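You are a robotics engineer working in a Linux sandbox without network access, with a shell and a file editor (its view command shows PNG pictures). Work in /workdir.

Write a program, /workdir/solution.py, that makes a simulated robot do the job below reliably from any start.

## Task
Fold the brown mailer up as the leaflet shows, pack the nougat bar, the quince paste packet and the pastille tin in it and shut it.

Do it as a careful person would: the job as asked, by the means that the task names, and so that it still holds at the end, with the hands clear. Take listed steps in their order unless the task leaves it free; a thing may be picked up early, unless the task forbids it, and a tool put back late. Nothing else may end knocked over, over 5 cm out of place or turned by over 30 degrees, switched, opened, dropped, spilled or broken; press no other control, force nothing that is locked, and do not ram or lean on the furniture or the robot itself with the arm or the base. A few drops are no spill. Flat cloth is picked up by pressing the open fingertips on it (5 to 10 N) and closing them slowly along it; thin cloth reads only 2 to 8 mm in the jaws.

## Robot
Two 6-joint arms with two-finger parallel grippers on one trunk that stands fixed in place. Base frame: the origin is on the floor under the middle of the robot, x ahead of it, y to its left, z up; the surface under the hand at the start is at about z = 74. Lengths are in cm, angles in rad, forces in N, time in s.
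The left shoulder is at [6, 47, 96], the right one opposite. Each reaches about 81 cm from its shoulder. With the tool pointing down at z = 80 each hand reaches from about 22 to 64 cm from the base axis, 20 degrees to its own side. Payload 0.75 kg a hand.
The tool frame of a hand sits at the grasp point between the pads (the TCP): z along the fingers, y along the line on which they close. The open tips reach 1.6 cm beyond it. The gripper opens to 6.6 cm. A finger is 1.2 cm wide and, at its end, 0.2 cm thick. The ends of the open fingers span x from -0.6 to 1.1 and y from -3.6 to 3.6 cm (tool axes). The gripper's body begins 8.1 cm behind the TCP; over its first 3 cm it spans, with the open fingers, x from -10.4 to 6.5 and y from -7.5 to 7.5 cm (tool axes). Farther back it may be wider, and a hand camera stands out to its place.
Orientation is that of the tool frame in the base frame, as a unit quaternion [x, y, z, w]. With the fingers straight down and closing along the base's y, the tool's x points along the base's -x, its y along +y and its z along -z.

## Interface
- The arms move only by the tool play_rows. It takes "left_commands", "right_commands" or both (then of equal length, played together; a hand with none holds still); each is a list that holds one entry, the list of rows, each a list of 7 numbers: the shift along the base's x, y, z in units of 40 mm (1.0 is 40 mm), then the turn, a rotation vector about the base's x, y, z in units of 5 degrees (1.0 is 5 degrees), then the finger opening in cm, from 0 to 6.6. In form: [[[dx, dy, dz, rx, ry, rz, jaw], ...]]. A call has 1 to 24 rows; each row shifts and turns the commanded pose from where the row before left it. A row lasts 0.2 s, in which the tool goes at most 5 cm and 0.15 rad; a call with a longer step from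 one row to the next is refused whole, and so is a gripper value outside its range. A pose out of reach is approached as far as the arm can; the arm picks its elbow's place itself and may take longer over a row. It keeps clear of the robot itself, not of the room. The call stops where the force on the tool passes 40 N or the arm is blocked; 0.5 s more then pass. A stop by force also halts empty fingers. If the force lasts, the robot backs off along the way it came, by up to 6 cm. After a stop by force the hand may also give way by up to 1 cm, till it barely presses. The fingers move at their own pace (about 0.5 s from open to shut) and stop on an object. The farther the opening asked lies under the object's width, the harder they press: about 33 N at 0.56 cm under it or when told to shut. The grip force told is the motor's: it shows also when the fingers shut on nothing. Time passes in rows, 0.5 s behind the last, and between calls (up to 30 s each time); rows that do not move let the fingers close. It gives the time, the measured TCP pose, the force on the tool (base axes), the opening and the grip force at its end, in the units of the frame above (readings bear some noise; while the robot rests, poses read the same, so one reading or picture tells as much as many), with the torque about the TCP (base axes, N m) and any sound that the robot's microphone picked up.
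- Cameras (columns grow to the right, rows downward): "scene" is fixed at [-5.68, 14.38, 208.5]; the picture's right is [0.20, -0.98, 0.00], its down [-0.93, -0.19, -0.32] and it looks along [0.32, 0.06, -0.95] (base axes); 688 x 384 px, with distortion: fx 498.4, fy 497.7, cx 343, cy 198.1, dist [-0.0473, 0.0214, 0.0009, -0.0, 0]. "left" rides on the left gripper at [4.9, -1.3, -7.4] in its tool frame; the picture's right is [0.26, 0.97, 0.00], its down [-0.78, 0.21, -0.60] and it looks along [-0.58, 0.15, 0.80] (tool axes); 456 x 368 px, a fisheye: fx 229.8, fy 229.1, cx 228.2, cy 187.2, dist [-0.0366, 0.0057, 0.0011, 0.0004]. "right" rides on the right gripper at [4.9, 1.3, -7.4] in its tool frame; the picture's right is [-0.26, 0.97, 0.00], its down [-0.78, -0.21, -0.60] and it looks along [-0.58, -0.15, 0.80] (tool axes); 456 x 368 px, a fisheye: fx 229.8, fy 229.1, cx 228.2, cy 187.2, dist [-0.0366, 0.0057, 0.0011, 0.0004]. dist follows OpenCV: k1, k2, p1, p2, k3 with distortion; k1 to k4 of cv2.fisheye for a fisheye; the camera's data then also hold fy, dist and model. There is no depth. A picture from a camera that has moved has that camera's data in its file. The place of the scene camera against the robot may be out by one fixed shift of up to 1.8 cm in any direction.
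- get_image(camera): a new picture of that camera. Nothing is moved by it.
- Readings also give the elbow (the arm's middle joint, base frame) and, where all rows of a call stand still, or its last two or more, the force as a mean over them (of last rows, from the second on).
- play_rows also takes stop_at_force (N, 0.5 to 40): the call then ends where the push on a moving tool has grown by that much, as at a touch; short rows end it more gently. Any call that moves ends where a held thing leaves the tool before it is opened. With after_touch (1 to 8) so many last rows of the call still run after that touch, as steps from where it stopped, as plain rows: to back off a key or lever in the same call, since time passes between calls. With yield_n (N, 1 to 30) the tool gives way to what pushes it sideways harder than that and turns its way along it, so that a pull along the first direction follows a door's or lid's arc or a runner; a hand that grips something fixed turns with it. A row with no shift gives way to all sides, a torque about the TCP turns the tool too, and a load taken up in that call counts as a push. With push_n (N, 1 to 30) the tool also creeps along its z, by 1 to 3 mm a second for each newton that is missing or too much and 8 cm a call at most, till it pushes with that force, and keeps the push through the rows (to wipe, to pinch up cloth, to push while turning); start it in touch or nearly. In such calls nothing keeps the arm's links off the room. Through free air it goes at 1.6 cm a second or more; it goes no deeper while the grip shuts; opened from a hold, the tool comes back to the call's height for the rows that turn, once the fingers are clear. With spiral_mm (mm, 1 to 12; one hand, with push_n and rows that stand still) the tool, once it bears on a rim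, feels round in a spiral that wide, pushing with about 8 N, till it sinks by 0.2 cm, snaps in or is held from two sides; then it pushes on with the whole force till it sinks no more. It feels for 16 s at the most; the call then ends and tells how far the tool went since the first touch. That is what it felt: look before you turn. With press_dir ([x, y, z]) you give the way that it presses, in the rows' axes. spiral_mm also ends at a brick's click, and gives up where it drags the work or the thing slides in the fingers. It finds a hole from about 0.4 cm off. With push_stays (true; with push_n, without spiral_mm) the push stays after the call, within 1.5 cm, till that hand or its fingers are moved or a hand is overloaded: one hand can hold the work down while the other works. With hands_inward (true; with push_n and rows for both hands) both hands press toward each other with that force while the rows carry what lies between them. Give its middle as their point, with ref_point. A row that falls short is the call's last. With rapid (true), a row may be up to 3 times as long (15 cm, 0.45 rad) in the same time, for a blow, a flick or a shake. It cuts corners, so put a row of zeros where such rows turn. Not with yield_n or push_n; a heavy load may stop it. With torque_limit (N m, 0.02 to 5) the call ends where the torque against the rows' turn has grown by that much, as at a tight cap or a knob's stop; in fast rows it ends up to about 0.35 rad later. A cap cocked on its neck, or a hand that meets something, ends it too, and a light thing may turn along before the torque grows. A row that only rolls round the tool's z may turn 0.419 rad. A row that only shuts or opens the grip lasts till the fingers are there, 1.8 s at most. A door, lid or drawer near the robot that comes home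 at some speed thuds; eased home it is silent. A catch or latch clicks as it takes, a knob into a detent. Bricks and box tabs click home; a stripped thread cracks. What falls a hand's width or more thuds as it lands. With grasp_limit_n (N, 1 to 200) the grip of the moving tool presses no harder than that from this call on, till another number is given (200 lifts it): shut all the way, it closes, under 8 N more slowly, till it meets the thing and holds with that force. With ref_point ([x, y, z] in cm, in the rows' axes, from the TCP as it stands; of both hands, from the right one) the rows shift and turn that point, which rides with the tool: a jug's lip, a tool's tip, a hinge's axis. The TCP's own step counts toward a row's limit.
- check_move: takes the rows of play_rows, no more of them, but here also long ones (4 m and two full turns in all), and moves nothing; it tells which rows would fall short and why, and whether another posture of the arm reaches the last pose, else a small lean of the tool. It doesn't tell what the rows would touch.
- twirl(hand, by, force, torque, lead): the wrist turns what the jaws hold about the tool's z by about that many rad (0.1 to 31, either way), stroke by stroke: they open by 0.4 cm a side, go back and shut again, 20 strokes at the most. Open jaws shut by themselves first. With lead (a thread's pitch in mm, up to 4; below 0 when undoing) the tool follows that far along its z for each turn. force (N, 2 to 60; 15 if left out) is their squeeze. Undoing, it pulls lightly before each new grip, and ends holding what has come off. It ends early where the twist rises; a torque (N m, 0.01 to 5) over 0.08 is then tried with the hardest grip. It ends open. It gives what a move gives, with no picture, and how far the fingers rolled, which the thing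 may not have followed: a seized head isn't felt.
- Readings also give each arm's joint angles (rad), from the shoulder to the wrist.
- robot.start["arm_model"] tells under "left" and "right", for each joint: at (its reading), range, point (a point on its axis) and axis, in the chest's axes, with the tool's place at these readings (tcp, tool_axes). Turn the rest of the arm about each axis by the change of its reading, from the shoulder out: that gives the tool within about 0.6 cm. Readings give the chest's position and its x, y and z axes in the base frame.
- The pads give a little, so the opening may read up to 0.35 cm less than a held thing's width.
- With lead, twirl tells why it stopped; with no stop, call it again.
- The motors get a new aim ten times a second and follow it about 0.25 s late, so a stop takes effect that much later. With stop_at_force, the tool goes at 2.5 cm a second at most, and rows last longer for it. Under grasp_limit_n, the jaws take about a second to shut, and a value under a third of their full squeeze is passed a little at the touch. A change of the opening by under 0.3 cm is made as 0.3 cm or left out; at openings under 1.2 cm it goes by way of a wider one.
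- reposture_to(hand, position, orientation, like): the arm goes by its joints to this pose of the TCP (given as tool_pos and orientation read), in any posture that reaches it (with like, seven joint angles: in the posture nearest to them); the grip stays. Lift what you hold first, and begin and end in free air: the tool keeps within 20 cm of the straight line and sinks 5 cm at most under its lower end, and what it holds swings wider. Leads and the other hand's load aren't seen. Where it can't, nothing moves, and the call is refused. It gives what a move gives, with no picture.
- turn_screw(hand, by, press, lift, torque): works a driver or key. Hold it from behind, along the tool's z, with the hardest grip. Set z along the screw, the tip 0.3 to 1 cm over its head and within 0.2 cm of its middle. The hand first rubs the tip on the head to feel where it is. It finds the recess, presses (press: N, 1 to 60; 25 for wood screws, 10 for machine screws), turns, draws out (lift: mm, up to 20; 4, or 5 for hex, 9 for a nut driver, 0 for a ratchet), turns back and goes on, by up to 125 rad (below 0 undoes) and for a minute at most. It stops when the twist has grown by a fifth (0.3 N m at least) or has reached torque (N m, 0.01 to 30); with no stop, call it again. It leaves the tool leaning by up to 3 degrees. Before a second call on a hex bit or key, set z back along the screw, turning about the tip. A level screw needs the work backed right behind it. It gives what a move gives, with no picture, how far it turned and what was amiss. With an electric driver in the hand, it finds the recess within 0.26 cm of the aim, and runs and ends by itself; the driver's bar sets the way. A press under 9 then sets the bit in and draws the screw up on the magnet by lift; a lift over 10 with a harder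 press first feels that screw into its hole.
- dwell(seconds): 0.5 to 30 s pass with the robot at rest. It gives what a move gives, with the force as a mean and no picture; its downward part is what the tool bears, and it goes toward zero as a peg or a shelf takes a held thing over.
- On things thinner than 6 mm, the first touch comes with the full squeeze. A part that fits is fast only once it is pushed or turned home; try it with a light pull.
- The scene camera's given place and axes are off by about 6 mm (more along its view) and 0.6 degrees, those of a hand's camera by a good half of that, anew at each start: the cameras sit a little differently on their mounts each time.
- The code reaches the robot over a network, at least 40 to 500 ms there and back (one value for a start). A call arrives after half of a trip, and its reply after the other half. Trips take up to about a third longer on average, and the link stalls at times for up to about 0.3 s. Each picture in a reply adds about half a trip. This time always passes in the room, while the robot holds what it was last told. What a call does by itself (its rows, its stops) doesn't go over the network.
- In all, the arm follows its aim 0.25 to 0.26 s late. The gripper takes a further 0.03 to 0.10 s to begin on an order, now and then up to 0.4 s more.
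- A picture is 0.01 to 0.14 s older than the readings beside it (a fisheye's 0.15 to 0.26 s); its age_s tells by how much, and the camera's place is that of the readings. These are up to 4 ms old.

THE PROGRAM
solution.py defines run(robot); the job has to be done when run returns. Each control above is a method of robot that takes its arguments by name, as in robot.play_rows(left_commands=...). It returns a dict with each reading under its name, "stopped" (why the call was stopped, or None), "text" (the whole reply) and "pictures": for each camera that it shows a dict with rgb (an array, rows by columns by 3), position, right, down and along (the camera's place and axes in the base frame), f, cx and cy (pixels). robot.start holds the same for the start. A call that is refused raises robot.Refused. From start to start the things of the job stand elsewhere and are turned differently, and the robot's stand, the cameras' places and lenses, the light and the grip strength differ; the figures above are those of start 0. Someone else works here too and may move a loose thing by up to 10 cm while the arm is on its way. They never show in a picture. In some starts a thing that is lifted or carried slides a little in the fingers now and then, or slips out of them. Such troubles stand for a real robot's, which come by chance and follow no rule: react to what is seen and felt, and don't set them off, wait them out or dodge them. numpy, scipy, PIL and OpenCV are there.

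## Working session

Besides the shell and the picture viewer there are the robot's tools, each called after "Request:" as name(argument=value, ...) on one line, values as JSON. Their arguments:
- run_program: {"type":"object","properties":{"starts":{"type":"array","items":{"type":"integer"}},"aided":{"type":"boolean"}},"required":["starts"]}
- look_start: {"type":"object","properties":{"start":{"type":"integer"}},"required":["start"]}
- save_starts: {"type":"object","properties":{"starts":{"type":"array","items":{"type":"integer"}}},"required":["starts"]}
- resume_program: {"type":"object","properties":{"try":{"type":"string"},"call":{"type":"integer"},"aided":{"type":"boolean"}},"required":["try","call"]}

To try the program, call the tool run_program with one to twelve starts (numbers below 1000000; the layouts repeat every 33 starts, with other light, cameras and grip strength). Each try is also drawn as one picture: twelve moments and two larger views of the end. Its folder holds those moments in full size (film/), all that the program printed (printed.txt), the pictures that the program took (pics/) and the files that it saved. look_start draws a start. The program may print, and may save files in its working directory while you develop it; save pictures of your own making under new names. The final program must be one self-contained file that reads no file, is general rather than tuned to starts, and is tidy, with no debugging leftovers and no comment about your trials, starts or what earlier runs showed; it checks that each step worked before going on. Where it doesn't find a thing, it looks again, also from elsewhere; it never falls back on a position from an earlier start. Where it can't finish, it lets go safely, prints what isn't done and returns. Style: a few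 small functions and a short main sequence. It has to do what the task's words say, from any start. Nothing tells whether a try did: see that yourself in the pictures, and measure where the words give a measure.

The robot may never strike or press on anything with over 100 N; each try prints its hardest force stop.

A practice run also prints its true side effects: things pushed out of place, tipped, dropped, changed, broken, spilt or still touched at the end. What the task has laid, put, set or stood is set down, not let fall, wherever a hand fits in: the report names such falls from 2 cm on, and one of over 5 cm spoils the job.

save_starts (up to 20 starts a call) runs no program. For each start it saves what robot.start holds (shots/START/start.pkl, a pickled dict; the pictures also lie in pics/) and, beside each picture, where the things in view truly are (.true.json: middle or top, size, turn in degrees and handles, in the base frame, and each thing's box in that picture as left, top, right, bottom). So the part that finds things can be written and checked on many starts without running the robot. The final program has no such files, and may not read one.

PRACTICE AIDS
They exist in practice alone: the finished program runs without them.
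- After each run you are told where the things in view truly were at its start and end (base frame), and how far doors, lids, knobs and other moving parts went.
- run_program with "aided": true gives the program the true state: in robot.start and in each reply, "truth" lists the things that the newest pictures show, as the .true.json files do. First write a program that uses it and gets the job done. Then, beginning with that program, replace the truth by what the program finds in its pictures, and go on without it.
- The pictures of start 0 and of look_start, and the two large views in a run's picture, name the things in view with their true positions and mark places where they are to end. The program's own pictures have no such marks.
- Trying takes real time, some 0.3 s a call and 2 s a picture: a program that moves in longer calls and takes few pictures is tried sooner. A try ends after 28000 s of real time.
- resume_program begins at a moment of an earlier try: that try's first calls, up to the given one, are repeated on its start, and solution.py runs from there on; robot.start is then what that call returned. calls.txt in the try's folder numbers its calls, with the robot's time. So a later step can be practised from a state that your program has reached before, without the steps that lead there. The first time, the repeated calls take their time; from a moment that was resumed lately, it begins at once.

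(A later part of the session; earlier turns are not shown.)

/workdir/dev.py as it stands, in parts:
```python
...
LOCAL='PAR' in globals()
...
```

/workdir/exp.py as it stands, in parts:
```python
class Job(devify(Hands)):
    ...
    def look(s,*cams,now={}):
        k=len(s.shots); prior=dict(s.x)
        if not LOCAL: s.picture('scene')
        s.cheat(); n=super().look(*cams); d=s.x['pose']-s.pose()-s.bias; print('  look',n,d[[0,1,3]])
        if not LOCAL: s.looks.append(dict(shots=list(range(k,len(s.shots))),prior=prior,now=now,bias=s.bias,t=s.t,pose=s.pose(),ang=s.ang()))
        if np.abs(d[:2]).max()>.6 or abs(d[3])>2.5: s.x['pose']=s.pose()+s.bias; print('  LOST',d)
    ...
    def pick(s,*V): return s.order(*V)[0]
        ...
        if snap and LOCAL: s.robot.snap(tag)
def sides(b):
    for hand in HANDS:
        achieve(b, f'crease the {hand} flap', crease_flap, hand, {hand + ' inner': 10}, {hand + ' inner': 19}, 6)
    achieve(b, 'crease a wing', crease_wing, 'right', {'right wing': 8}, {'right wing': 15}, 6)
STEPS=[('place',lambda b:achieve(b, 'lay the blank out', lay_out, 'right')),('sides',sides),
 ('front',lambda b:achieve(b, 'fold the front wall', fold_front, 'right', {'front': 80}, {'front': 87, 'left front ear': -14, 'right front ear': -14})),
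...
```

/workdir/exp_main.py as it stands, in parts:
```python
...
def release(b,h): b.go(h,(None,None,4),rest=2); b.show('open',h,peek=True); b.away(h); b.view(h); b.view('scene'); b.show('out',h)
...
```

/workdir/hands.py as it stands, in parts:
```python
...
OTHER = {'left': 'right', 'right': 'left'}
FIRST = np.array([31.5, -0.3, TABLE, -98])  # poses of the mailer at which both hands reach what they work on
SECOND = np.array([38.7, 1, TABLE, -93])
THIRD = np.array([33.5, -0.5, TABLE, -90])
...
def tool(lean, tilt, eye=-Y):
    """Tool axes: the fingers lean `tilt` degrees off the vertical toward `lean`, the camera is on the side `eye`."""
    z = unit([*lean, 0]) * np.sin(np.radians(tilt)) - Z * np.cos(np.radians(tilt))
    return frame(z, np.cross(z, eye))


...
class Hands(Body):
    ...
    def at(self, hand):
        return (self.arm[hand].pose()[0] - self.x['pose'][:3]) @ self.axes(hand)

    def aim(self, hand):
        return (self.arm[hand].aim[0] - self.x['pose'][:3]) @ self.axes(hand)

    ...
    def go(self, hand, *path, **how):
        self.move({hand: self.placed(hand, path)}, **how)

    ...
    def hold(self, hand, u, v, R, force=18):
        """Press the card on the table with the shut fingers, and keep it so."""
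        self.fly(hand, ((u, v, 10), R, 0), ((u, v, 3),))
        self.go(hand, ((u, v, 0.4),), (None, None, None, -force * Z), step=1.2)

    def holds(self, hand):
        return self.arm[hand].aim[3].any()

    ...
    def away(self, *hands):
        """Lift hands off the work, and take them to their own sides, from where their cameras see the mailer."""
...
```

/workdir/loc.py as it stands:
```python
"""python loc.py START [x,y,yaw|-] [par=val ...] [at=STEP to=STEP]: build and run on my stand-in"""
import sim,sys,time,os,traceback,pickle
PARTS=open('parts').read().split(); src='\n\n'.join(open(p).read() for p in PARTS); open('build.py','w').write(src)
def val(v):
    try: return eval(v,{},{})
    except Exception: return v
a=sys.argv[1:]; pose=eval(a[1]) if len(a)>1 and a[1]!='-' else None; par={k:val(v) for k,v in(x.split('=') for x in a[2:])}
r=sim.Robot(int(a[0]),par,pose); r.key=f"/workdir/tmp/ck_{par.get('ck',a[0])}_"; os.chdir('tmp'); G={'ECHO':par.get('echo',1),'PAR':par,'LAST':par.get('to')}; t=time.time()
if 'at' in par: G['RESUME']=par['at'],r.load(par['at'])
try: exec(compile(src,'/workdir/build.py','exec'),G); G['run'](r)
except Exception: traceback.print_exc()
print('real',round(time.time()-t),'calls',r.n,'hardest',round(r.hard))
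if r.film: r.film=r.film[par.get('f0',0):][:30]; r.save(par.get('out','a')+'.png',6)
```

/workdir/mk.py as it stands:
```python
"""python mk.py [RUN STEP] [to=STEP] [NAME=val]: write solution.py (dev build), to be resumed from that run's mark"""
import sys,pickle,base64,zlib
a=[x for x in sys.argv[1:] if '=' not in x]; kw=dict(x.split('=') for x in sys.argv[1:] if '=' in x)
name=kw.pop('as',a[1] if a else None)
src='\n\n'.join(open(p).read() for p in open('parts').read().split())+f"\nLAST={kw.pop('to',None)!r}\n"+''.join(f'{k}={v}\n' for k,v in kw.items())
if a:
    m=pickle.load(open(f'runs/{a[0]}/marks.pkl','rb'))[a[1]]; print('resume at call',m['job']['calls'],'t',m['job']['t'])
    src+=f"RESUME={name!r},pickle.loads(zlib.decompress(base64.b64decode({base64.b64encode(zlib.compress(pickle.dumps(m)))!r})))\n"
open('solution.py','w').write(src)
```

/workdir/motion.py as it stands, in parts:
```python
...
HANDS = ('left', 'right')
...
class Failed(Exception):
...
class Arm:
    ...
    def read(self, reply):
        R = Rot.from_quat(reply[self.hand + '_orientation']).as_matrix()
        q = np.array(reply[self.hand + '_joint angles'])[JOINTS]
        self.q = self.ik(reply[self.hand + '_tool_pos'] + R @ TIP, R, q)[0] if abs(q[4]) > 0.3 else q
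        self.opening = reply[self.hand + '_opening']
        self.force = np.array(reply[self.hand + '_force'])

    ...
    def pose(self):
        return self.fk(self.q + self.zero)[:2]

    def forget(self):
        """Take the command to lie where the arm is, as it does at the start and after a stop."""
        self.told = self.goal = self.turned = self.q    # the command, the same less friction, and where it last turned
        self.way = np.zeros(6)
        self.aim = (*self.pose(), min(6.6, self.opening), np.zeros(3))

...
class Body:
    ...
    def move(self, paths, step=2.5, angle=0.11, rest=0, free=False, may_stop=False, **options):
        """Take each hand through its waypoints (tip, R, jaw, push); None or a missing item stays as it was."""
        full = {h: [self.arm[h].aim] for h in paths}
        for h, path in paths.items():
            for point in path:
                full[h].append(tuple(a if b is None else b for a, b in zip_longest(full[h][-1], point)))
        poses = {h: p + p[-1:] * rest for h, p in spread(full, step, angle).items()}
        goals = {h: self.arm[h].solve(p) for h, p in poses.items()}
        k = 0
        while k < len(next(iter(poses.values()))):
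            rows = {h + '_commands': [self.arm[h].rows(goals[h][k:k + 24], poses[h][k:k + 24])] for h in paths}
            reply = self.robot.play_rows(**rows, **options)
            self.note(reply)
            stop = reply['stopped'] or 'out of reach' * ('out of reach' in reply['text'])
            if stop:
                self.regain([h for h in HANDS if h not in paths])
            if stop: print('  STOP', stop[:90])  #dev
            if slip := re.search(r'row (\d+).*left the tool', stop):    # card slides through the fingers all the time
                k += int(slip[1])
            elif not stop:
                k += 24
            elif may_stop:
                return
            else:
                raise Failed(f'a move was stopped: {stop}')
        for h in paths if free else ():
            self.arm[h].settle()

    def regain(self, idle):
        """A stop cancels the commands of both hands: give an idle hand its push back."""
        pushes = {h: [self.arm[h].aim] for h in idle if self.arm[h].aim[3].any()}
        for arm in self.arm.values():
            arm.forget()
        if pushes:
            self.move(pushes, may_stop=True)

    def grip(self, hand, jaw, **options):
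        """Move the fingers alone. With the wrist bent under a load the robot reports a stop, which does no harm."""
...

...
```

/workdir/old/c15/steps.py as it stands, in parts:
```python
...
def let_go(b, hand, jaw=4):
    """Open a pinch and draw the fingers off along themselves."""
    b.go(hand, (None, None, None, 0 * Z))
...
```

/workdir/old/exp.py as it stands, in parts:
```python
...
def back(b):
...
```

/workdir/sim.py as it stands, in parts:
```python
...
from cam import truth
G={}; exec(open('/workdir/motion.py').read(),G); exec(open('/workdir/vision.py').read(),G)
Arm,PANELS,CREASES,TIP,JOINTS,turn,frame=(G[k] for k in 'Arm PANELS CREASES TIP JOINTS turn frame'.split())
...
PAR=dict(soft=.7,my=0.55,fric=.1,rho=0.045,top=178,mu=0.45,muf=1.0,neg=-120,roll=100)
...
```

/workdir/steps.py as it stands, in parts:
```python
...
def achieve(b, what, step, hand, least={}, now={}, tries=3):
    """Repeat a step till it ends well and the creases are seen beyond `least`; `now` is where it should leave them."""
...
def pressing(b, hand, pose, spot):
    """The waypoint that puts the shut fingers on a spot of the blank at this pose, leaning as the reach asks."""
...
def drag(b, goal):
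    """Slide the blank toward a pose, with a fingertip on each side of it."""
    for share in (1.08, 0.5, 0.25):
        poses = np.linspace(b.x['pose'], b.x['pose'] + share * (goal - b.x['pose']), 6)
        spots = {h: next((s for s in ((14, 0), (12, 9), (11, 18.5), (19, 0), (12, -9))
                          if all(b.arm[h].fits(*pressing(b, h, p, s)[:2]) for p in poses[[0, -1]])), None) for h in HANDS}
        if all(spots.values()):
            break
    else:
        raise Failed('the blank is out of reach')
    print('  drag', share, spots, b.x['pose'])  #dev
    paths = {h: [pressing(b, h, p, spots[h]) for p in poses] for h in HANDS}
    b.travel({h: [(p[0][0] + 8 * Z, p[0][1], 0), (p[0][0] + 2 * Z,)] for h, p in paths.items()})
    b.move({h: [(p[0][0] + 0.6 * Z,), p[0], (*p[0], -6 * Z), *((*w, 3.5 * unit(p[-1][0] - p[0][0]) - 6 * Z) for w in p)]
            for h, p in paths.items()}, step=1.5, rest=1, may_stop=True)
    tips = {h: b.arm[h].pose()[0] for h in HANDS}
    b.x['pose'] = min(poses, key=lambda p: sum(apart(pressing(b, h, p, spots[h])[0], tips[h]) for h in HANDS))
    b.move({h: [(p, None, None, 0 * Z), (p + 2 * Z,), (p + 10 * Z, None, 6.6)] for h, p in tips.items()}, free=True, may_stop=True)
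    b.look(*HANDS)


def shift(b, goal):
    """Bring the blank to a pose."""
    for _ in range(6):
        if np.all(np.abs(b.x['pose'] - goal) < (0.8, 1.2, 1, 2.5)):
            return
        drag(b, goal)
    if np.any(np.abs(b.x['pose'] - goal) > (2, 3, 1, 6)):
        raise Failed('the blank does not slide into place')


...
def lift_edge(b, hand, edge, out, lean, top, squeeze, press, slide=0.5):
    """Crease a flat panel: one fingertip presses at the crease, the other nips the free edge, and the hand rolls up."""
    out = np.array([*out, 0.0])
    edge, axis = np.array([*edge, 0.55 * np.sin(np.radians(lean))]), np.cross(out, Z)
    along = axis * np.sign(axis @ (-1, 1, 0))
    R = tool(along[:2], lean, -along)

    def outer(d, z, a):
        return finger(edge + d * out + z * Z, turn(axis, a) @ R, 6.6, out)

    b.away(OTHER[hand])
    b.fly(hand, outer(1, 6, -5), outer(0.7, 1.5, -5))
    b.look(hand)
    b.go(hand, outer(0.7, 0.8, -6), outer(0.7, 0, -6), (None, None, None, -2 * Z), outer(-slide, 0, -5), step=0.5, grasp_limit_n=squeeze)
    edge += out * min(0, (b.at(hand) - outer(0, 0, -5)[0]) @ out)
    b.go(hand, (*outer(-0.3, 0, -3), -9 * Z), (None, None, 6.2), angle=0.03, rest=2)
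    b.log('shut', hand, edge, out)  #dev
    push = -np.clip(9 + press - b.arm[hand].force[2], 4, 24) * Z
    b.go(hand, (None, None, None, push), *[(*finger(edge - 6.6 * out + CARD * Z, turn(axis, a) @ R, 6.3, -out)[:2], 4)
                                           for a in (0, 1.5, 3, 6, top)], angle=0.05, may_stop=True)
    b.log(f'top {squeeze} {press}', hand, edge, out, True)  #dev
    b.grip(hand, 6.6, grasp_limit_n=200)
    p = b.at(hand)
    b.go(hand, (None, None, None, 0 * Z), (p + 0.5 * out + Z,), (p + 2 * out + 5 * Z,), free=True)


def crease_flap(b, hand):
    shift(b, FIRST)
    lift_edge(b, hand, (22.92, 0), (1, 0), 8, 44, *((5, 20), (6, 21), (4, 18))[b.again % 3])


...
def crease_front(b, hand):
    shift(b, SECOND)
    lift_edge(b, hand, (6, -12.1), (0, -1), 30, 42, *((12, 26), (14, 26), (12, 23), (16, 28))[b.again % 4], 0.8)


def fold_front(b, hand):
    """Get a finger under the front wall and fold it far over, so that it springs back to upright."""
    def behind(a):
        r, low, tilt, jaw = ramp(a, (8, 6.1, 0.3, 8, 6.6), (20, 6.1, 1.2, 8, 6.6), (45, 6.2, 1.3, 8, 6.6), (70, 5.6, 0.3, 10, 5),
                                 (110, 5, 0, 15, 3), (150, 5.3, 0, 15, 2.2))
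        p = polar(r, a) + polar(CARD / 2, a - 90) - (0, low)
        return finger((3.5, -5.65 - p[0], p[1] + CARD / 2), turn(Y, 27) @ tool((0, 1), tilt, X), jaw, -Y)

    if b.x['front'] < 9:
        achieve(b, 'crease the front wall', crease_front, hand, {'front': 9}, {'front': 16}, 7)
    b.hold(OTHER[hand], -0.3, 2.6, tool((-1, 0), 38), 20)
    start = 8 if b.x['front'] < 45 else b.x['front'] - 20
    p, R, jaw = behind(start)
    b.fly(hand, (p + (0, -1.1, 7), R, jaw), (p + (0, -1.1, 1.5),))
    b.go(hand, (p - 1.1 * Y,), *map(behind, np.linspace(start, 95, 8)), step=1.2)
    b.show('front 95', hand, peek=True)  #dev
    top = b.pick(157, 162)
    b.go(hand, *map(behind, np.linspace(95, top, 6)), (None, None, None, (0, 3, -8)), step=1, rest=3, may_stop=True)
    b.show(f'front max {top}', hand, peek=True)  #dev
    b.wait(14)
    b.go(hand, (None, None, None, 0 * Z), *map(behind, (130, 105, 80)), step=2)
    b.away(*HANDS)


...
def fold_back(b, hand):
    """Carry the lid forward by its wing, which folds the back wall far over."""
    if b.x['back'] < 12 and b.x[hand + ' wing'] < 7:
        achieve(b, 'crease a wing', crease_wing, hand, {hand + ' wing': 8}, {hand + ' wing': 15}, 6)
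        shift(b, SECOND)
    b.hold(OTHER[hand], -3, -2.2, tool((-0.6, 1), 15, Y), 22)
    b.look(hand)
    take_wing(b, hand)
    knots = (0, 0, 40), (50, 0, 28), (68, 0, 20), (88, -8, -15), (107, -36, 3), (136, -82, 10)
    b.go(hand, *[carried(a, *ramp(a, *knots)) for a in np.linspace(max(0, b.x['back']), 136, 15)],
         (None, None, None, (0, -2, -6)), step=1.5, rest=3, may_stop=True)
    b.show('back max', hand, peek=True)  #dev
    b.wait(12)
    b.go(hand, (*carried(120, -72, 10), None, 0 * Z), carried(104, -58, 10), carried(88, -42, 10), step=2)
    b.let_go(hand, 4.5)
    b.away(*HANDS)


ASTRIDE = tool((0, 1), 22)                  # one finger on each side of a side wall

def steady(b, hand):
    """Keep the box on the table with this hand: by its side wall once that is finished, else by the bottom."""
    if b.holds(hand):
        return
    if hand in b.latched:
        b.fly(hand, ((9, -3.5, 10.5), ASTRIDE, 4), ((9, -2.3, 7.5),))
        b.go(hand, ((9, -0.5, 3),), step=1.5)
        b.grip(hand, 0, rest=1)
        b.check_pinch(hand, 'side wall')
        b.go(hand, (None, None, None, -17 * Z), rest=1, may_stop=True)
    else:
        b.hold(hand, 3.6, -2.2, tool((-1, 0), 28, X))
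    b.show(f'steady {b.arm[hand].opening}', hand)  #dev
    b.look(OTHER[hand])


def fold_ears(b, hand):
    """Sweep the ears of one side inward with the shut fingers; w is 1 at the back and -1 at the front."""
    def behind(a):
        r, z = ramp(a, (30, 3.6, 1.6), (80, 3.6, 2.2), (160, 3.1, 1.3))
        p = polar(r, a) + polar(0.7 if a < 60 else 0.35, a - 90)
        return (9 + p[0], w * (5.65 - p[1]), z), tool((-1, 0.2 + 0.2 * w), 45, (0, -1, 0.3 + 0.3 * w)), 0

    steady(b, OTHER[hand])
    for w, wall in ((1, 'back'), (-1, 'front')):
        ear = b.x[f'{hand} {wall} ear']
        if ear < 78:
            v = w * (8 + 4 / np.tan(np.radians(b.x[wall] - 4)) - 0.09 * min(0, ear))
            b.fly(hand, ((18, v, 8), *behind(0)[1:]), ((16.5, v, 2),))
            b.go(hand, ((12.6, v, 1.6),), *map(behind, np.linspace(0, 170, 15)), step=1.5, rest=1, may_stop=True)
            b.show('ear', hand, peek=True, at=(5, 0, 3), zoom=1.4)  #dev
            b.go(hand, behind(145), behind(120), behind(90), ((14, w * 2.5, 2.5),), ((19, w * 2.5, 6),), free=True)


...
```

```bash
cd /workdir
python - <<'E'
import re
s=open('motion.py').read()
s=s.replace("""                self.regain([h for h in HANDS if h not in paths])
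""","""                self.regain(paths, HANDS if reply['stopped'] else paths)
""")
s=s.replace('''    def regain(self, idle):
        """A stop cancels the commands of both hands: give an idle hand its push back."""
        pushes = {h: [self.arm[h].aim] for h in idle if self.arm[h].aim[3].any()}
        for arm in self.arm.values():
            arm.forget()
''','''    def regain(self, moving, cancelled):
        """A stop cancels the commands of both hands: give an idle hand its push back."""
        pushes = {h: [self.arm[h].aim] for h in cancelled if h not in moving and self.arm[h].aim[3].any()}
        for hand in cancelled:
            self.arm[hand].forget()
''')
open('motion.py','w').write(s)
s=open('steps.py').read()
s=s.replace('''    paths = {h: [pressing(b, h, p, spots[h]) for p in poses] for h in HANDS}
''','''    paths = {h: [pressing(b, h, p, spots[h]) for p in poses] for h in HANDS}
    b.away(*filter(b.holds, HANDS))
''')
s=s.replace('''def shift(b, goal):
    """Bring the blank to a pose."""
    for _ in range(6):
        if np.all(np.abs(b.x['pose'] - goal) < (0.8, 1.2, 1, 2.5)):
            return
        drag(b, goal)
''','''def slide(b, goal):
    """Slide the box to a pose by a finished side wall."""
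    hand = b.latched[0]
    steady(b, hand)
    b.go(hand, (None, None, None, 0 * Z))
    b.x['pose'] = goal
    b.go(hand, ((9, -0.5, 3), ASTRIDE), step=1.5, rest=1)
    b.let_go(hand)
    b.away(*HANDS)
    b.look(*HANDS)


def shift(b, goal):
    """Bring the mailer to a pose."""
    for _ in range(2 if b.latched else 6):
        if np.all(np.abs(b.x['pose'] - goal) < (0.8, 1.2, 1, 2.5)):
            return
        (slide if b.latched else drag)(b, goal)
''')
s=s.replace("raise Failed('the blank does not slide into place')","raise Failed('the mailer does not slide into place')")
s=s.replace('''    b.grip(hand, 6.6, grasp_limit_n=200)
    p = b.at(hand)
    b.go(hand, (None, None, None, 0 * Z), (p + 0.5 * out + Z,), (p + 2 * out + 5 * Z,), free=True)
''','''    if b.arm[hand].opening > 4.8:
        b.go(hand, (None, None, None, 0.5 * push), may_stop=True)
        b.grip(hand, 6.6, grasp_limit_n=200)
    p = b.at(hand)
    b.go(hand, (None, None, None, 0 * Z), (p + 0.2 * out + 0.5 * Z,))
    if press > 22:                          # card clings to a fingertip that has pressed so hard
        b.hold(OTHER[hand], 4, 1, tool((-1, 0), 38), 16)
    b.go(hand, (p + 0.5 * out + 2 * Z,), (p + 2 * out + 6 * Z, None, 6.6), free=True, grasp_limit_n=200)
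    b.away(hand)
    b.away(OTHER[hand])
''')
s=s.replace('''def crease_flap(b, hand):
    shift(b, FIRST)
''','''def crease_flap(b, hand):
    shift(b, FIRST if hand == 'left' else SECOND)
''')
s=s.replace('''{'front': 16}, 7)
''','''{'front': 16}, 7)
    shift(b, SECOND)
''')
s=s.replace('''    top = b.pick(157, 162)
''','''    top = b.pick(153, 155)
''').replace("(None, None, None, (0, 3, -8)), step=1, rest=3","(None, None, None, (0, 2.5, -5)), step=1, rest=3")
s=s.replace('''{hand + ' wing': 15}, 6)
        shift(b, SECOND)
''','''{hand + ' wing': 15}, 6)
    shift(b, SECOND)
''')
s=s.replace('''    steady(b, OTHER[hand])
    for w, wall in''','''    shift(b, SECOND)
    steady(b, OTHER[hand])
    for w, wall in''')
s=s.replace('''    steady(b, hand)
    b.go(hand, (None, None, None, 0 * Z))
    b.x['pose'] = THIRD
    b.go(hand, ((9, -0.5, 3), ASTRIDE), step=1.5, rest=1)
    b.let_go(hand)


def pack''','''    if b.holds(hand):
        slide(b, THIRD)
    shift(b, THIRD)


def pack''')
open('steps.py','w').write(s)
s=open('exp.py').read()
a=s.index('def sides'); e=s.index('STEPS=')
s=s[:a]+'''def sides(b):
    achieve(b, 'crease the left flap', crease_flap, 'left', {'left inner': 10}, {'left inner': 19}, 6)
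    achieve(b, 'crease a wing', crease_wing, 'right', {'right wing': 8}, {'right wing': 15}, 6)
    achieve(b, 'crease the right flap', crease_flap, 'right', {'right inner': 10}, {'right inner': 19}, 6)
'''+s[e:]
open('exp.py','w').write(s)
E
cat l.sh; (time N=150 ./l.sh 26 - ck=t) 2>&1 | grep -v "^out\|  look" | tail -130
```

```text
#!/bin/bash
python loc.py "$@" | cut -c1-150 | grep -v "^drag\|look\|^down\|^in " | awk '/!!/{k=$4" "$5" "$6" "$7" "$8; if(s[k]++)next}1' | head -${N:-45}
== place 0 0
-- lay the blank out 0 0
calib [ 0.18 -0.03  0.   -0.09] [-0.82 -0.34  0.05  0.9   2.16 -0.39] [-0.15  0.11  0.23  0.52  0.17  0.55]
  good quince paste packet right [ 24.52 -23.33] 166 (array([ 24.54, -23.24]), 166, 0.3) [24.2, -23.4, 74.8] -13.999963059681619
   !! call 23: near right eye / platform 2
gripped 4.5 r  
set True [48.7, -22.9, 74.8] [ 48.5  -23.    74.55] r  
  drag 1.08 {'left': (14, 0), 'right': (14, 0)} [  35.58    8.76   74.   -106.09]
calib [ 0.12 -0.01  0.   -0.09] [-0.82 -0.26 -0.03  0.86  2.21 -0.28] [-0.12  0.18  0.16  0.49  0.19  0.62]
== sides 60 88
-- crease the left flap 0 88
   shut jaw 6.24 out 0.01 z -0.05 F [14. -7. 17.]  
   top 5 20 jaw 6.14 out -2.03 z 4.60 F [ 17. -10.  19.]  Li=45
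-- crease a wing 0 110
   shut jaw 6.25 out 0.00 z -0.04 F [17. -9. 17.]  
   top 4 18 jaw 5.87 out -1.57 z 3.67 F [ 26. -10.  16.]  Rw=41
-- crease the right flap 0 133
  drag 1.08 {'left': (14, 0), 'right': (14, 0)} [ 31.39  -0.97  74.   -97.14]
   shut jaw 6.24 out -0.00 z -0.03 F [16. -8. 17.]  
   top 5 20 jaw 6.14 out -2.03 z 4.61 F [ 23. -11.  18.]  Ri=44
== front 113 168
-- fold the front wall 0 168
-- crease the front wall 0 168
   shut jaw 6.23 out 0.01 z -0.06 F [ 11. -12.  19.]  
   top 12 26 jaw 5.75 out -2.00 z 4.38 F [ 14. -17.  25.]  F=42
  drag 1.08 {'left': (14, 0), 'right': (14, 0)} [ 39.53   1.56  74.   -93.58]
front 95 r  F=93
   !! call 143: near left rail / right d405 2
front max 153 r e [-0.  -0.6  0.4] F [ 10. -17.  21.]  F=148 Rfe=-10 Lfe=-10
== back 150 251
-- fold the back wall 0 251
pinch 0.23 r  F=79 lid=-3 Rw=36
back max r  B=140 lid=-86 Rw=8
== right 171 303
-- fold the right ears 0 303
steady 0.0 l F [ 4. -2. 27.]  
ear r  B=72 Rbe=169
ear r  Rfe=166 Rbe=93
-- raise the right wall 0 336
swung r  Ro=57 Rt=15 Ri=40
pushed r F [14. -9.  9.]  Ro=95 Rt=5 Ri=23 Rfe=113 Rbe=104
-- latch the right wall 0 359
front held r F [ 18. -13.  17.]  F=91
   !! call 206: left rail touches left wing
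   !! call 207: left d405 touches left wing
upright l F [-5. 17. -4.] box[-0.1  0.4  0.9] B=90 Lbe=-3 Lw=20
rolled 3.36 z3.5 r e [-0.3  0.1  0.4] F [14. -5.  8.] box[ 0.5 -0.3  2. ] F=88 lid=-43 Ro=89 Rt=94 Ri=50 Lbe=0 Lw=17
near 1.31 z3.4 r e [-0.4  0.1  0.3] F [13. -5.  6.] box[ 0.6 -0.3  1.9] Rt=89 Ri=85 Rbe=89
TEXT [' a click']
wiped 0.92 z2.7 r F [ 1.  1. 21.] box[ 0.6 -0.3  1.9] Rt=87 Ri=94
turned 1.49 z2.4 r e [-0.4  0.1  0.2] F [21. -8. 18.] box[ 0.6 -0.3  1.8] Rt=86 Ri=95
off 3.2 z9.4 r box[ 0.6 -0.3  2. ] lid=-49 Rt=86 Ri=92
pressed 0 z6.5 r F [ 9. -7. 27.] box[ 0.6 -0.3  1.9] Rt=88 Ri=90
== left 245 451
-- fold the left ears 0 451
steady 0.81 r F [-0. -1. 21.]  B=83 Ri=94 Lw=11
steady 0.81 r F [-0. -1. 20.]  
ear l e [-0.1 -0.4 -0.2] F [  5. -14.   8.] box[-0.1  0.7  1.4] Lbe=157
ear l e [0.1 0.4 0.1] box[ 0.7  1.1 -2. ] F=85 Lfe=137 Lbe=86
-- raise the left wall 0 504
swung l  Lo=54 Lt=16 Li=41 Lfe=82
pushed l box[0.1 0.6 0.6] Lo=90 Lt=6 Li=24 Lfe=89 Lbe=89
-- latch the left wall 0 526
rolled 3.37 z3.5 l e [-0.3  0.2  0.5] F [13. -7.  9.]  Lo=90 Lt=90 Li=53 Lfe=89 Lbe=89
near 1.3 z3.4 l  Lt=90 Li=84
TEXT [' a click']
wiped 0.89 z2.7 l F [ 0.  1. 20.]  Lt=87 Li=94
turned 1.44 z2.4 l e [-0.4  0.1  0.2] F [ 20. -10.  19.]  Rt=85 Lt=86 Li=95
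off 3.2 z9.4 l  Lt=85 Li=92
pressed 0 z6.5 l F [ 7. -8. 25.]  Lt=87 Li=91
== near 307 565
-- draw the tray near 0 565
== pack 320 578
  good nougat bar left [24.79 37.08] 156 (array([24.76, 36.93]), 156, 0.3) [24.3, 36.8, 74.8] -24.000025142953092
   !! call 325: near left eye / platform 2
gripped 3.6 l F [ 3.  2. 15.]  
set True [34.1, -0.9, 75.1] [34.18 -0.64 74.82] l  
  good quince paste packet right [ 49.  -22.8] 180 (array([ 49. , -22.8]), 180, 0.1) [48.7, -22.9, 74.8] -179.81460476597465
gripped 4.5 r  
set True [34.1, -0.4, 76.7] [34.2  -0.65 76.42] r  
  good pastille tin left [45.47 44.9 ] 5 (array([45.42, 45.18]), 6, 0.3) [45.0, 44.9, 74.8] -173.99999778288077
gripped 4.8 l  Lw=8
set True [34.1, -1.0, 78.3] [34.19 -0.64 78.02] l  
packed l  
== flaps 375 690
-- fold the flaps of the lid 0 690
lid held 0.24 l e [ 0.  -0.  -0.6]  B=91 lid=-14 Lw=4
wing 0.36 r box[ 0.6 -0.6  3.3] Rw=178
wing 0.34 l box[ 1.2 -0.  -0.8] lid=-11 Lw=178
tuck l e [-0.   0.3  0.7] box[ 1.3  0.6 -2.3] lid=-14 tuck=108 Lw=106
forward r e [ 0.2 -0.2 -0.7] box[1.1 1.1 2.3]t2 lid=49 tuck=59
== shut 410 783
-- shut the lid 0 783
pressed 0 z6.6 r F [ 8. -8. 30.]  Rt=87 Ri=90
wedged l  B=83 lid=55 tuck=109
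lid 66 l  lid=74 tuck=106
   !! call 412: near left rail / platform 0
home l box[-0.5  0.3  2.8] lid=96 tuck=83
== last 425 822
DONE {'F': 83.13783047338615, 'B': 85.2265535505435, 'lid': 96.15515955338705, 'tuck': 82.56037300521815, 'Ro': 89.23801309700431, 'Lo': 89.2498940753
time 822.5
real 220 calls 418 hardest 35

real	3m41.114s
user	3m40.509s
sys	0m0.603s
```

```bash
cd /workdir && cat >> exp.py <<'E'
if LOCAL and PAR.get('yaw'): SECOND[3]=PAR['yaw']
E
N=40 ./l.sh 26 - at=right to=right ck=t yaw=-89 2>&1 | head -14; grep -n "ck\b\|'ck'" loc.py | head
```

```text
== right 171 303
-- fold the right ears 0 303
  drag 1.08 {'left': (14, 0), 'right': (14, 0)} [ 38.82   0.84  74.   -93.93]
steady 0 l F [ 5. -2. 27.]  B=73 lid=-48
   !! call 12: low right rail / quince paste packet 1.2
ear r  Rbe=169
ear r  B=70 Rfe=166 Rbe=93
out r  Rfe=92
-- raise the right wall 0 346
swung r  Ro=58 Rt=14 Ri=38
pushed r  Ro=95 Rt=5 Ri=23 Rfe=113 Rbe=103
out r  Ro=47 Rfe=92 Rbe=93
-- latch the right wall 0 368
front held r F [ 17. -15.  17.]  F=90
2:import sim,sys,time,os,traceback,pickle
8:r=sim.Robot(int(a[0]),par,pose); r.key=f"/workdir/tmp/ck_{par.get('ck',a[0])}_"; os.chdir('tmp'); G={'ECHO':par.get('echo',1),'PAR':par,'LAST':par.get('to')}; t=time.time()
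11:except Exception: traceback.print_exc()
```

```bash
cd /workdir && python mk.py
```

```text
(no output)
```

Request:
run_program(starts=[16,17,18,19,20,21,22,23,24,25,27,28], aided=true)

```text
start 16: the program ran to its end; ended at 262 s after 220 calls; force stops 0; side effects: none; picture: runs/042_start16/film.png
truly, at the start (base frame, cm): brown mailer middle [26.8, 9.8, 74.1], turned -114.0 degrees; nougat bar middle [38.2, 50.1, 74.8], turned -70.0 degrees; brown mailer inside top [27.2, 9.6, 74.3], turned -114.0 degrees; quince paste packet middle [44.3, -15.2, 74.8], turned 159.0 degrees; pastille tin middle [40.8, 35.6, 74.8], turned 130.0 degrees; brown mailer right back ear middle [30.1, -4.3, 74.1], turned to 0.0 degrees (shut 90.0, open 0.0); brown mailer right outer wall middle [21.7, -1.7, 74.1], turned to -0.0 degrees (shut 90.0, open 0.0); brown mailer back wall middle [35.0, 6.1, 74.1], turned to -0.0 degrees (shut 90.0, open 0.0); brown mailer right wall top middle [20.2, -5.0, 74.1], turned to 0.0 degrees (shut 90.0, open 0.0); brown mailer right lid wing middle [38.6, -7.1, 74.1], turned to 0.0 degrees (shut 90.0, open 0.0); brown mailer right inner wall middle [18.8, -8.2, 74.1], turned to 0.0 degrees (shut 90.0, open 0.0); brown mailer lid middle [42.9, 2.6, 74.1], turned to -0.0 degrees (shut 90.0, open 0.0); brown mailer right front ear middle [14.1, 2.9, 74.1], turned to -0.0 degrees (shut 90.0, open 0.0); brown mailer left inner wall middle [34.9, 27.8, 74.1], turned to 0.0 degrees (shut 90.0, open 0.0); brown mailer front wall middle [18.7, 13.4, 74.1], turned to 0.0 degrees (shut 90.0, open 0.0); brown mailer left wall top middle [33.4, 24.5, 74.1], turned to 0.0 degrees (shut 90.0, open 0.0)
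truly, at the end (base frame, cm): brown mailer middle [26.6, 8.4, 74.2], turned -114.0 degrees; nougat bar middle [38.2, 50.1, 74.8], turned -70.0 degrees; brown mailer inside top [27.0, 8.3, 74.3], turned -114.0 degrees; quince paste packet middle [48.3, -22.3, 74.8], turned -179.0 degrees; pastille tin middle [40.8, 35.6, 74.8], turned 130.0 degrees; brown mailer left inner wall middle [34.6, 26.5, 74.2], turned to 0.0 degrees (shut 90.0, open 0.0); brown mailer right inner wall middle [18.6, -9.6, 74.2], turned to 0.0 degrees (shut 90.0, open 0.0); brown mailer left wall top middle [33.1, 23.2, 74.2], turned to 0.2 degrees (shut 90.0, open 0.0); brown mailer right wall top middle [20.1, -6.4, 74.2], turned to 0.0 degrees (shut 90.0, open 0.0); brown mailer left outer wall middle [31.7, 19.9, 74.1], turned to -0.0 degrees (shut 90.0, open 0.0); brown mailer right outer wall middle [21.5, -3.1, 74.2], turned to 0.0 degrees (shut 90.0, open 0.0); brown mailer right front ear middle [13.9, 1.4, 74.2], turned to 0.0 degrees (shut 90.0, open 0.0); brown mailer left front ear middle [23.2, 22.5, 74.2], turned to 0.0 degrees (shut 90.0, open 0.0); brown mailer left back ear middle [39.3, 15.4, 74.2], turned to 0.0 degrees (shut 90.0, open 0.0); brown mailer right back ear middle [30.0, -5.6, 74.2], turned to 0.0 degrees (shut 90.0, open 0.0); brown mailer left lid wing middle [47.0, 11.0, 74.2], turned to 0.0 degrees (shut 90.0, open 0.0)
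truly, parts that move: brown mailer right back ear turns from 90 (shut) to 0 (open) degrees: 0 at the start, 0 to 0 on the way, 0 at the end; brown mailer right outer wall turns from 90 (shut) to 0 (open) degrees: -0 at the start, -0 to -0 on the way, 0 at the end; brown mailer back wall turns from 90 (shut) to 0 (open) degrees: -0 at the start, -0 to -0 on the way, -0 at the end; brown mailer right wall top turns from 90 (shut) to 0 (open) degrees: 0 at the start, 0 to 0 on the way, 0 at the end; brown mailer right lid wing turns from 90 (shut) to 0 (open) degrees: 0 at the start, 0 to 0 on the way, 0 at the end; brown mailer right inner wall turns from 90 (shut) to 0 (open) degrees: 0 at the start, 0 to 0 on the way, 0 at the end; brown mailer lid turns from 90 (shut) to 0 (open) degrees: -0 at the start, -0 to -0 on the way, 0 at the end; brown mailer right front ear turns from 90 (shut) to 0 (open) degrees: -0 at the start, -0 to -0 on the way, 0 at the end

start 17: the program ran to its end; ended at 899 s after 516 calls; force stops 1, the hardest at 40 N; side effects: none; picture: runs/042_start17/film.png
truly, at the start (base frame, cm): brown mailer middle [28.7, 8.9, 74.1], turned -67.0 degrees; nougat bar middle [29.4, 43.5, 74.8], turned -95.0 degrees; brown mailer inside top [29.0, 9.1, 74.3], turned -67.0 degrees; quince paste packet middle [28.5, -16.6, 74.8], turned -12.0 degrees; pastille tin middle [42.1, 35.5, 74.8], turned 60.0 degrees; brown mailer right outer wall middle [33.6, -2.7, 74.1], turned to -0.0 degrees (shut 90.0, open 0.0); brown mailer right front ear middle [25.1, -5.1, 74.1], turned to -0.0 degrees (shut 90.0, open 0.0); brown mailer front wall middle [20.5, 5.4, 74.1], turned to 0.0 degrees (shut 90.0, open 0.0); brown mailer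 right wall top middle [35.0, -6.0, 74.1], turned to 0.0 degrees (shut 90.0, open 0.0); brown mailer right back ear middle [41.2, 1.8, 74.1], turned to 0.0 degrees (shut 90.0, open 0.0); brown mailer back wall middle [36.9, 12.4, 74.1], turned to -0.0 degrees (shut 90.0, open 0.0); brown mailer right inner wall middle [36.4, -9.2, 74.1], turned to 0.0 degrees (shut 90.0, open 0.0); brown mailer left front ear middle [16.1, 16.0, 74.1], turned to -0.0 degrees (shut 90.0, open 0.0); brown mailer left outer wall middle [23.7, 20.5, 74.1], turned to -0.0 degrees (shut 90.0, open 0.0); brown mailer left back ear middle [32.2, 22.9, 74.1], turned to 0.0 degrees (shut 90.0, open 0.0); brown mailer right lid wing middle [49.1, 6.1, 74.1], turned to 0.0 degrees (shut 90.0, open 0.0)
truly, at the end (base frame, cm): brown mailer middle [34.0, -2.4, 74.1], turned -97.0 degrees; brown mailer right wall top middle [33.0, -11.3, 80.6], turned to 93.3 degrees (shut 90.0, open 0.0); brown mailer left wall top middle [35.1, 6.6, 80.6], turned to 93.3 degrees (shut 90.0, open 0.0); brown mailer right outer wall middle [32.9, -11.7, 77.4], turned to 89.6 degrees (shut 90.0, open 0.0); brown mailer right inner wall middle [33.0, -10.9, 77.4], turned to 86.1 degrees (shut 90.0, open 0.0); brown mailer left outer wall middle [35.1, 6.9, 77.4], turned to 89.6 degrees (shut 90.0, open 0.0); brown mailer right lid wing middle [33.2, -10.0, 78.1], turned to 103.2 degrees (shut 90.0, open 0.0); brown mailer left inner wall middle [35.0, 6.2, 77.4], turned to 86.0 degrees (shut 90.0, open 0.0); brown mailer left lid wing middle [35.0, 5.2, 78.1], turned to 103.1 degrees (shut 90.0, open 0.0); brown mailer lid middle [34.0, -2.4, 80.4], turned to 91.2 degrees (shut 90.0, open 0.0); brown mailer front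 wall middle [28.4, -1.7, 77.4], turned to 89.2 degrees (shut 90.0, open 0.0); brown mailer tuck flap middle [28.7, -1.7, 77.3], turned to 88.4 degrees (shut 90.0, open 0.0); brown mailer back wall middle [39.6, -3.0, 77.4], turned to 91.2 degrees (shut 90.0, open 0.0); leaflet middle [67.1, 44.2, 87.3], turned -89.0 degrees
truly, parts that move: brown mailer right outer wall turns from 90 (shut) to 0 (open) degrees: -0 at the start, -0 to 92.4 on the way, 89.6 at the end; brown mailer right front ear turns from 90 (shut) to 0 (open) degrees: -0 at the start, -46.9 to 168.5 on the way, 89.5 at the end; brown mailer front wall turns from 90 (shut) to 0 (open) degrees: 0 at the start, 0 to 151.7 on the way, 89.2 at the end; brown mailer right wall top turns from 90 (shut) to 0 (open) degrees: 0 at the start, -0.7 to 94.5 on the way, 93.3 at the end; brown mailer right back ear turns from 90 (shut) to 0 (open) degrees: 0 at the start, -3.4 to 162.9 on the way, 89.5 at the end; brown mailer back wall turns from 90 (shut) to 0 (open) degrees: -0 at the start, -0.2 to 136.4 on the way, 91.2 at the end; brown mailer right inner wall turns from 90 (shut) to 0 (open) degrees: 0 at the start, 0 to 110.9 on the way, 86.1 at the end; brown mailer left front ear turns from 90 (shut) to 0 (open) degrees: -0 at the start, -46.9 to 158.3 on the way, 89.5 at the end

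start 18: the program ran to its end; ended at 935 s after 565 calls; force stops 1, the hardest at 43 N; side effects: none; picture: runs/042_start18/film.png
truly, at the start (base frame, cm): brown mailer middle [29.3, 23.0, 74.1], turned -113.0 degrees; nougat bar middle [29.7, 46.0, 74.8], turned -111.0 degrees; brown mailer inside top [29.7, 22.8, 74.3], turned -113.0 degrees; quince paste packet middle [28.3, -17.8, 74.8], turned -105.0 degrees; pastille tin middle [46.3, 54.6, 74.8], turned -117.0 degrees; brown mailer right back ear middle [32.8, 8.9, 74.1], turned to 0.0 degrees (shut 90.0, open 0.0); brown mailer right wall top middle [22.9, 8.1, 74.1], turned to 0.0 degrees (shut 90.0, open 0.0); brown mailer right inner wall middle [21.5, 4.9, 74.1], turned to 0.0 degrees (shut 90.0, open 0.0); brown mailer right outer wall middle [24.3, 11.4, 74.1], turned to -0.0 degrees (shut 90.0, open 0.0); brown mailer right lid wing middle [41.3, 6.2, 74.1], turned to 0.0 degrees (shut 90.0, open 0.0); brown mailer right front ear middle [16.7, 15.9, 74.1], turned to -0.0 degrees (shut 90.0, open 0.0); brown mailer back wall middle [37.5, 19.4, 74.1], turned to -0.0 degrees (shut 90.0, open 0.0); brown mailer lid middle [45.5, 16.0, 74.1], turned to -0.0 degrees (shut 90.0, open 0.0); brown mailer left inner wall middle [37.1, 41.1, 74.1], turned to 0.0 degrees (shut 90.0, open 0.0); brown mailer left wall top middle [35.7, 37.8, 74.1], turned to 0.0 degrees (shut 90.0, open 0.0); brown mailer left outer wall middle [34.3, 34.5, 74.1], turned to -0.0 degrees (shut 90.0, open 0.0)
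truly, at the end (base frame, cm): brown mailer right wall top middle [34.4, -10.2, 80.6], turned to 93.0 degrees (shut 90.0, open 0.0); brown mailer left wall top middle [35.7, 7.8, 80.6], turned to 93.2 degrees (shut 90.0, open 0.0); brown mailer right outer wall middle [34.4, -10.5, 77.4], turned to 89.6 degrees (shut 90.0, open 0.0); brown mailer left outer wall middle [35.8, 8.1, 77.4], turned to 89.6 degrees (shut 90.0, open 0.0); brown mailer right inner wall middle [34.4, -9.8, 77.4], turned to 86.3 degrees (shut 90.0, open 0.0); brown mailer right lid wing middle [34.6, -8.8, 78.1], turned to 103.3 degrees (shut 90.0, open 0.0); brown mailer left inner wall middle [35.7, 7.4, 77.4], turned to 86.1 degrees (shut 90.0, open 0.0); brown mailer left lid wing middle [35.7, 6.4, 78.1], turned to 103.1 degrees (shut 90.0, open 0.0); brown mailer lid middle [35.1, -1.2, 80.4], turned to 91.2 degrees (shut 90.0, open 0.0); brown mailer front wall middle [29.4, -0.7, 77.4], turned to 89.2 degrees (shut 90.0, open 0.0); brown mailer tuck flap middle [29.7, -0.8, 77.3], turned to 88.4 degrees (shut 90.0, open 0.0); brown mailer back wall middle [40.6, -1.6, 77.4], turned to 91.2 degrees (shut 90.0, open 0.0); leaflet middle [66.7, 43.9, 87.3], turned -94.0 degrees
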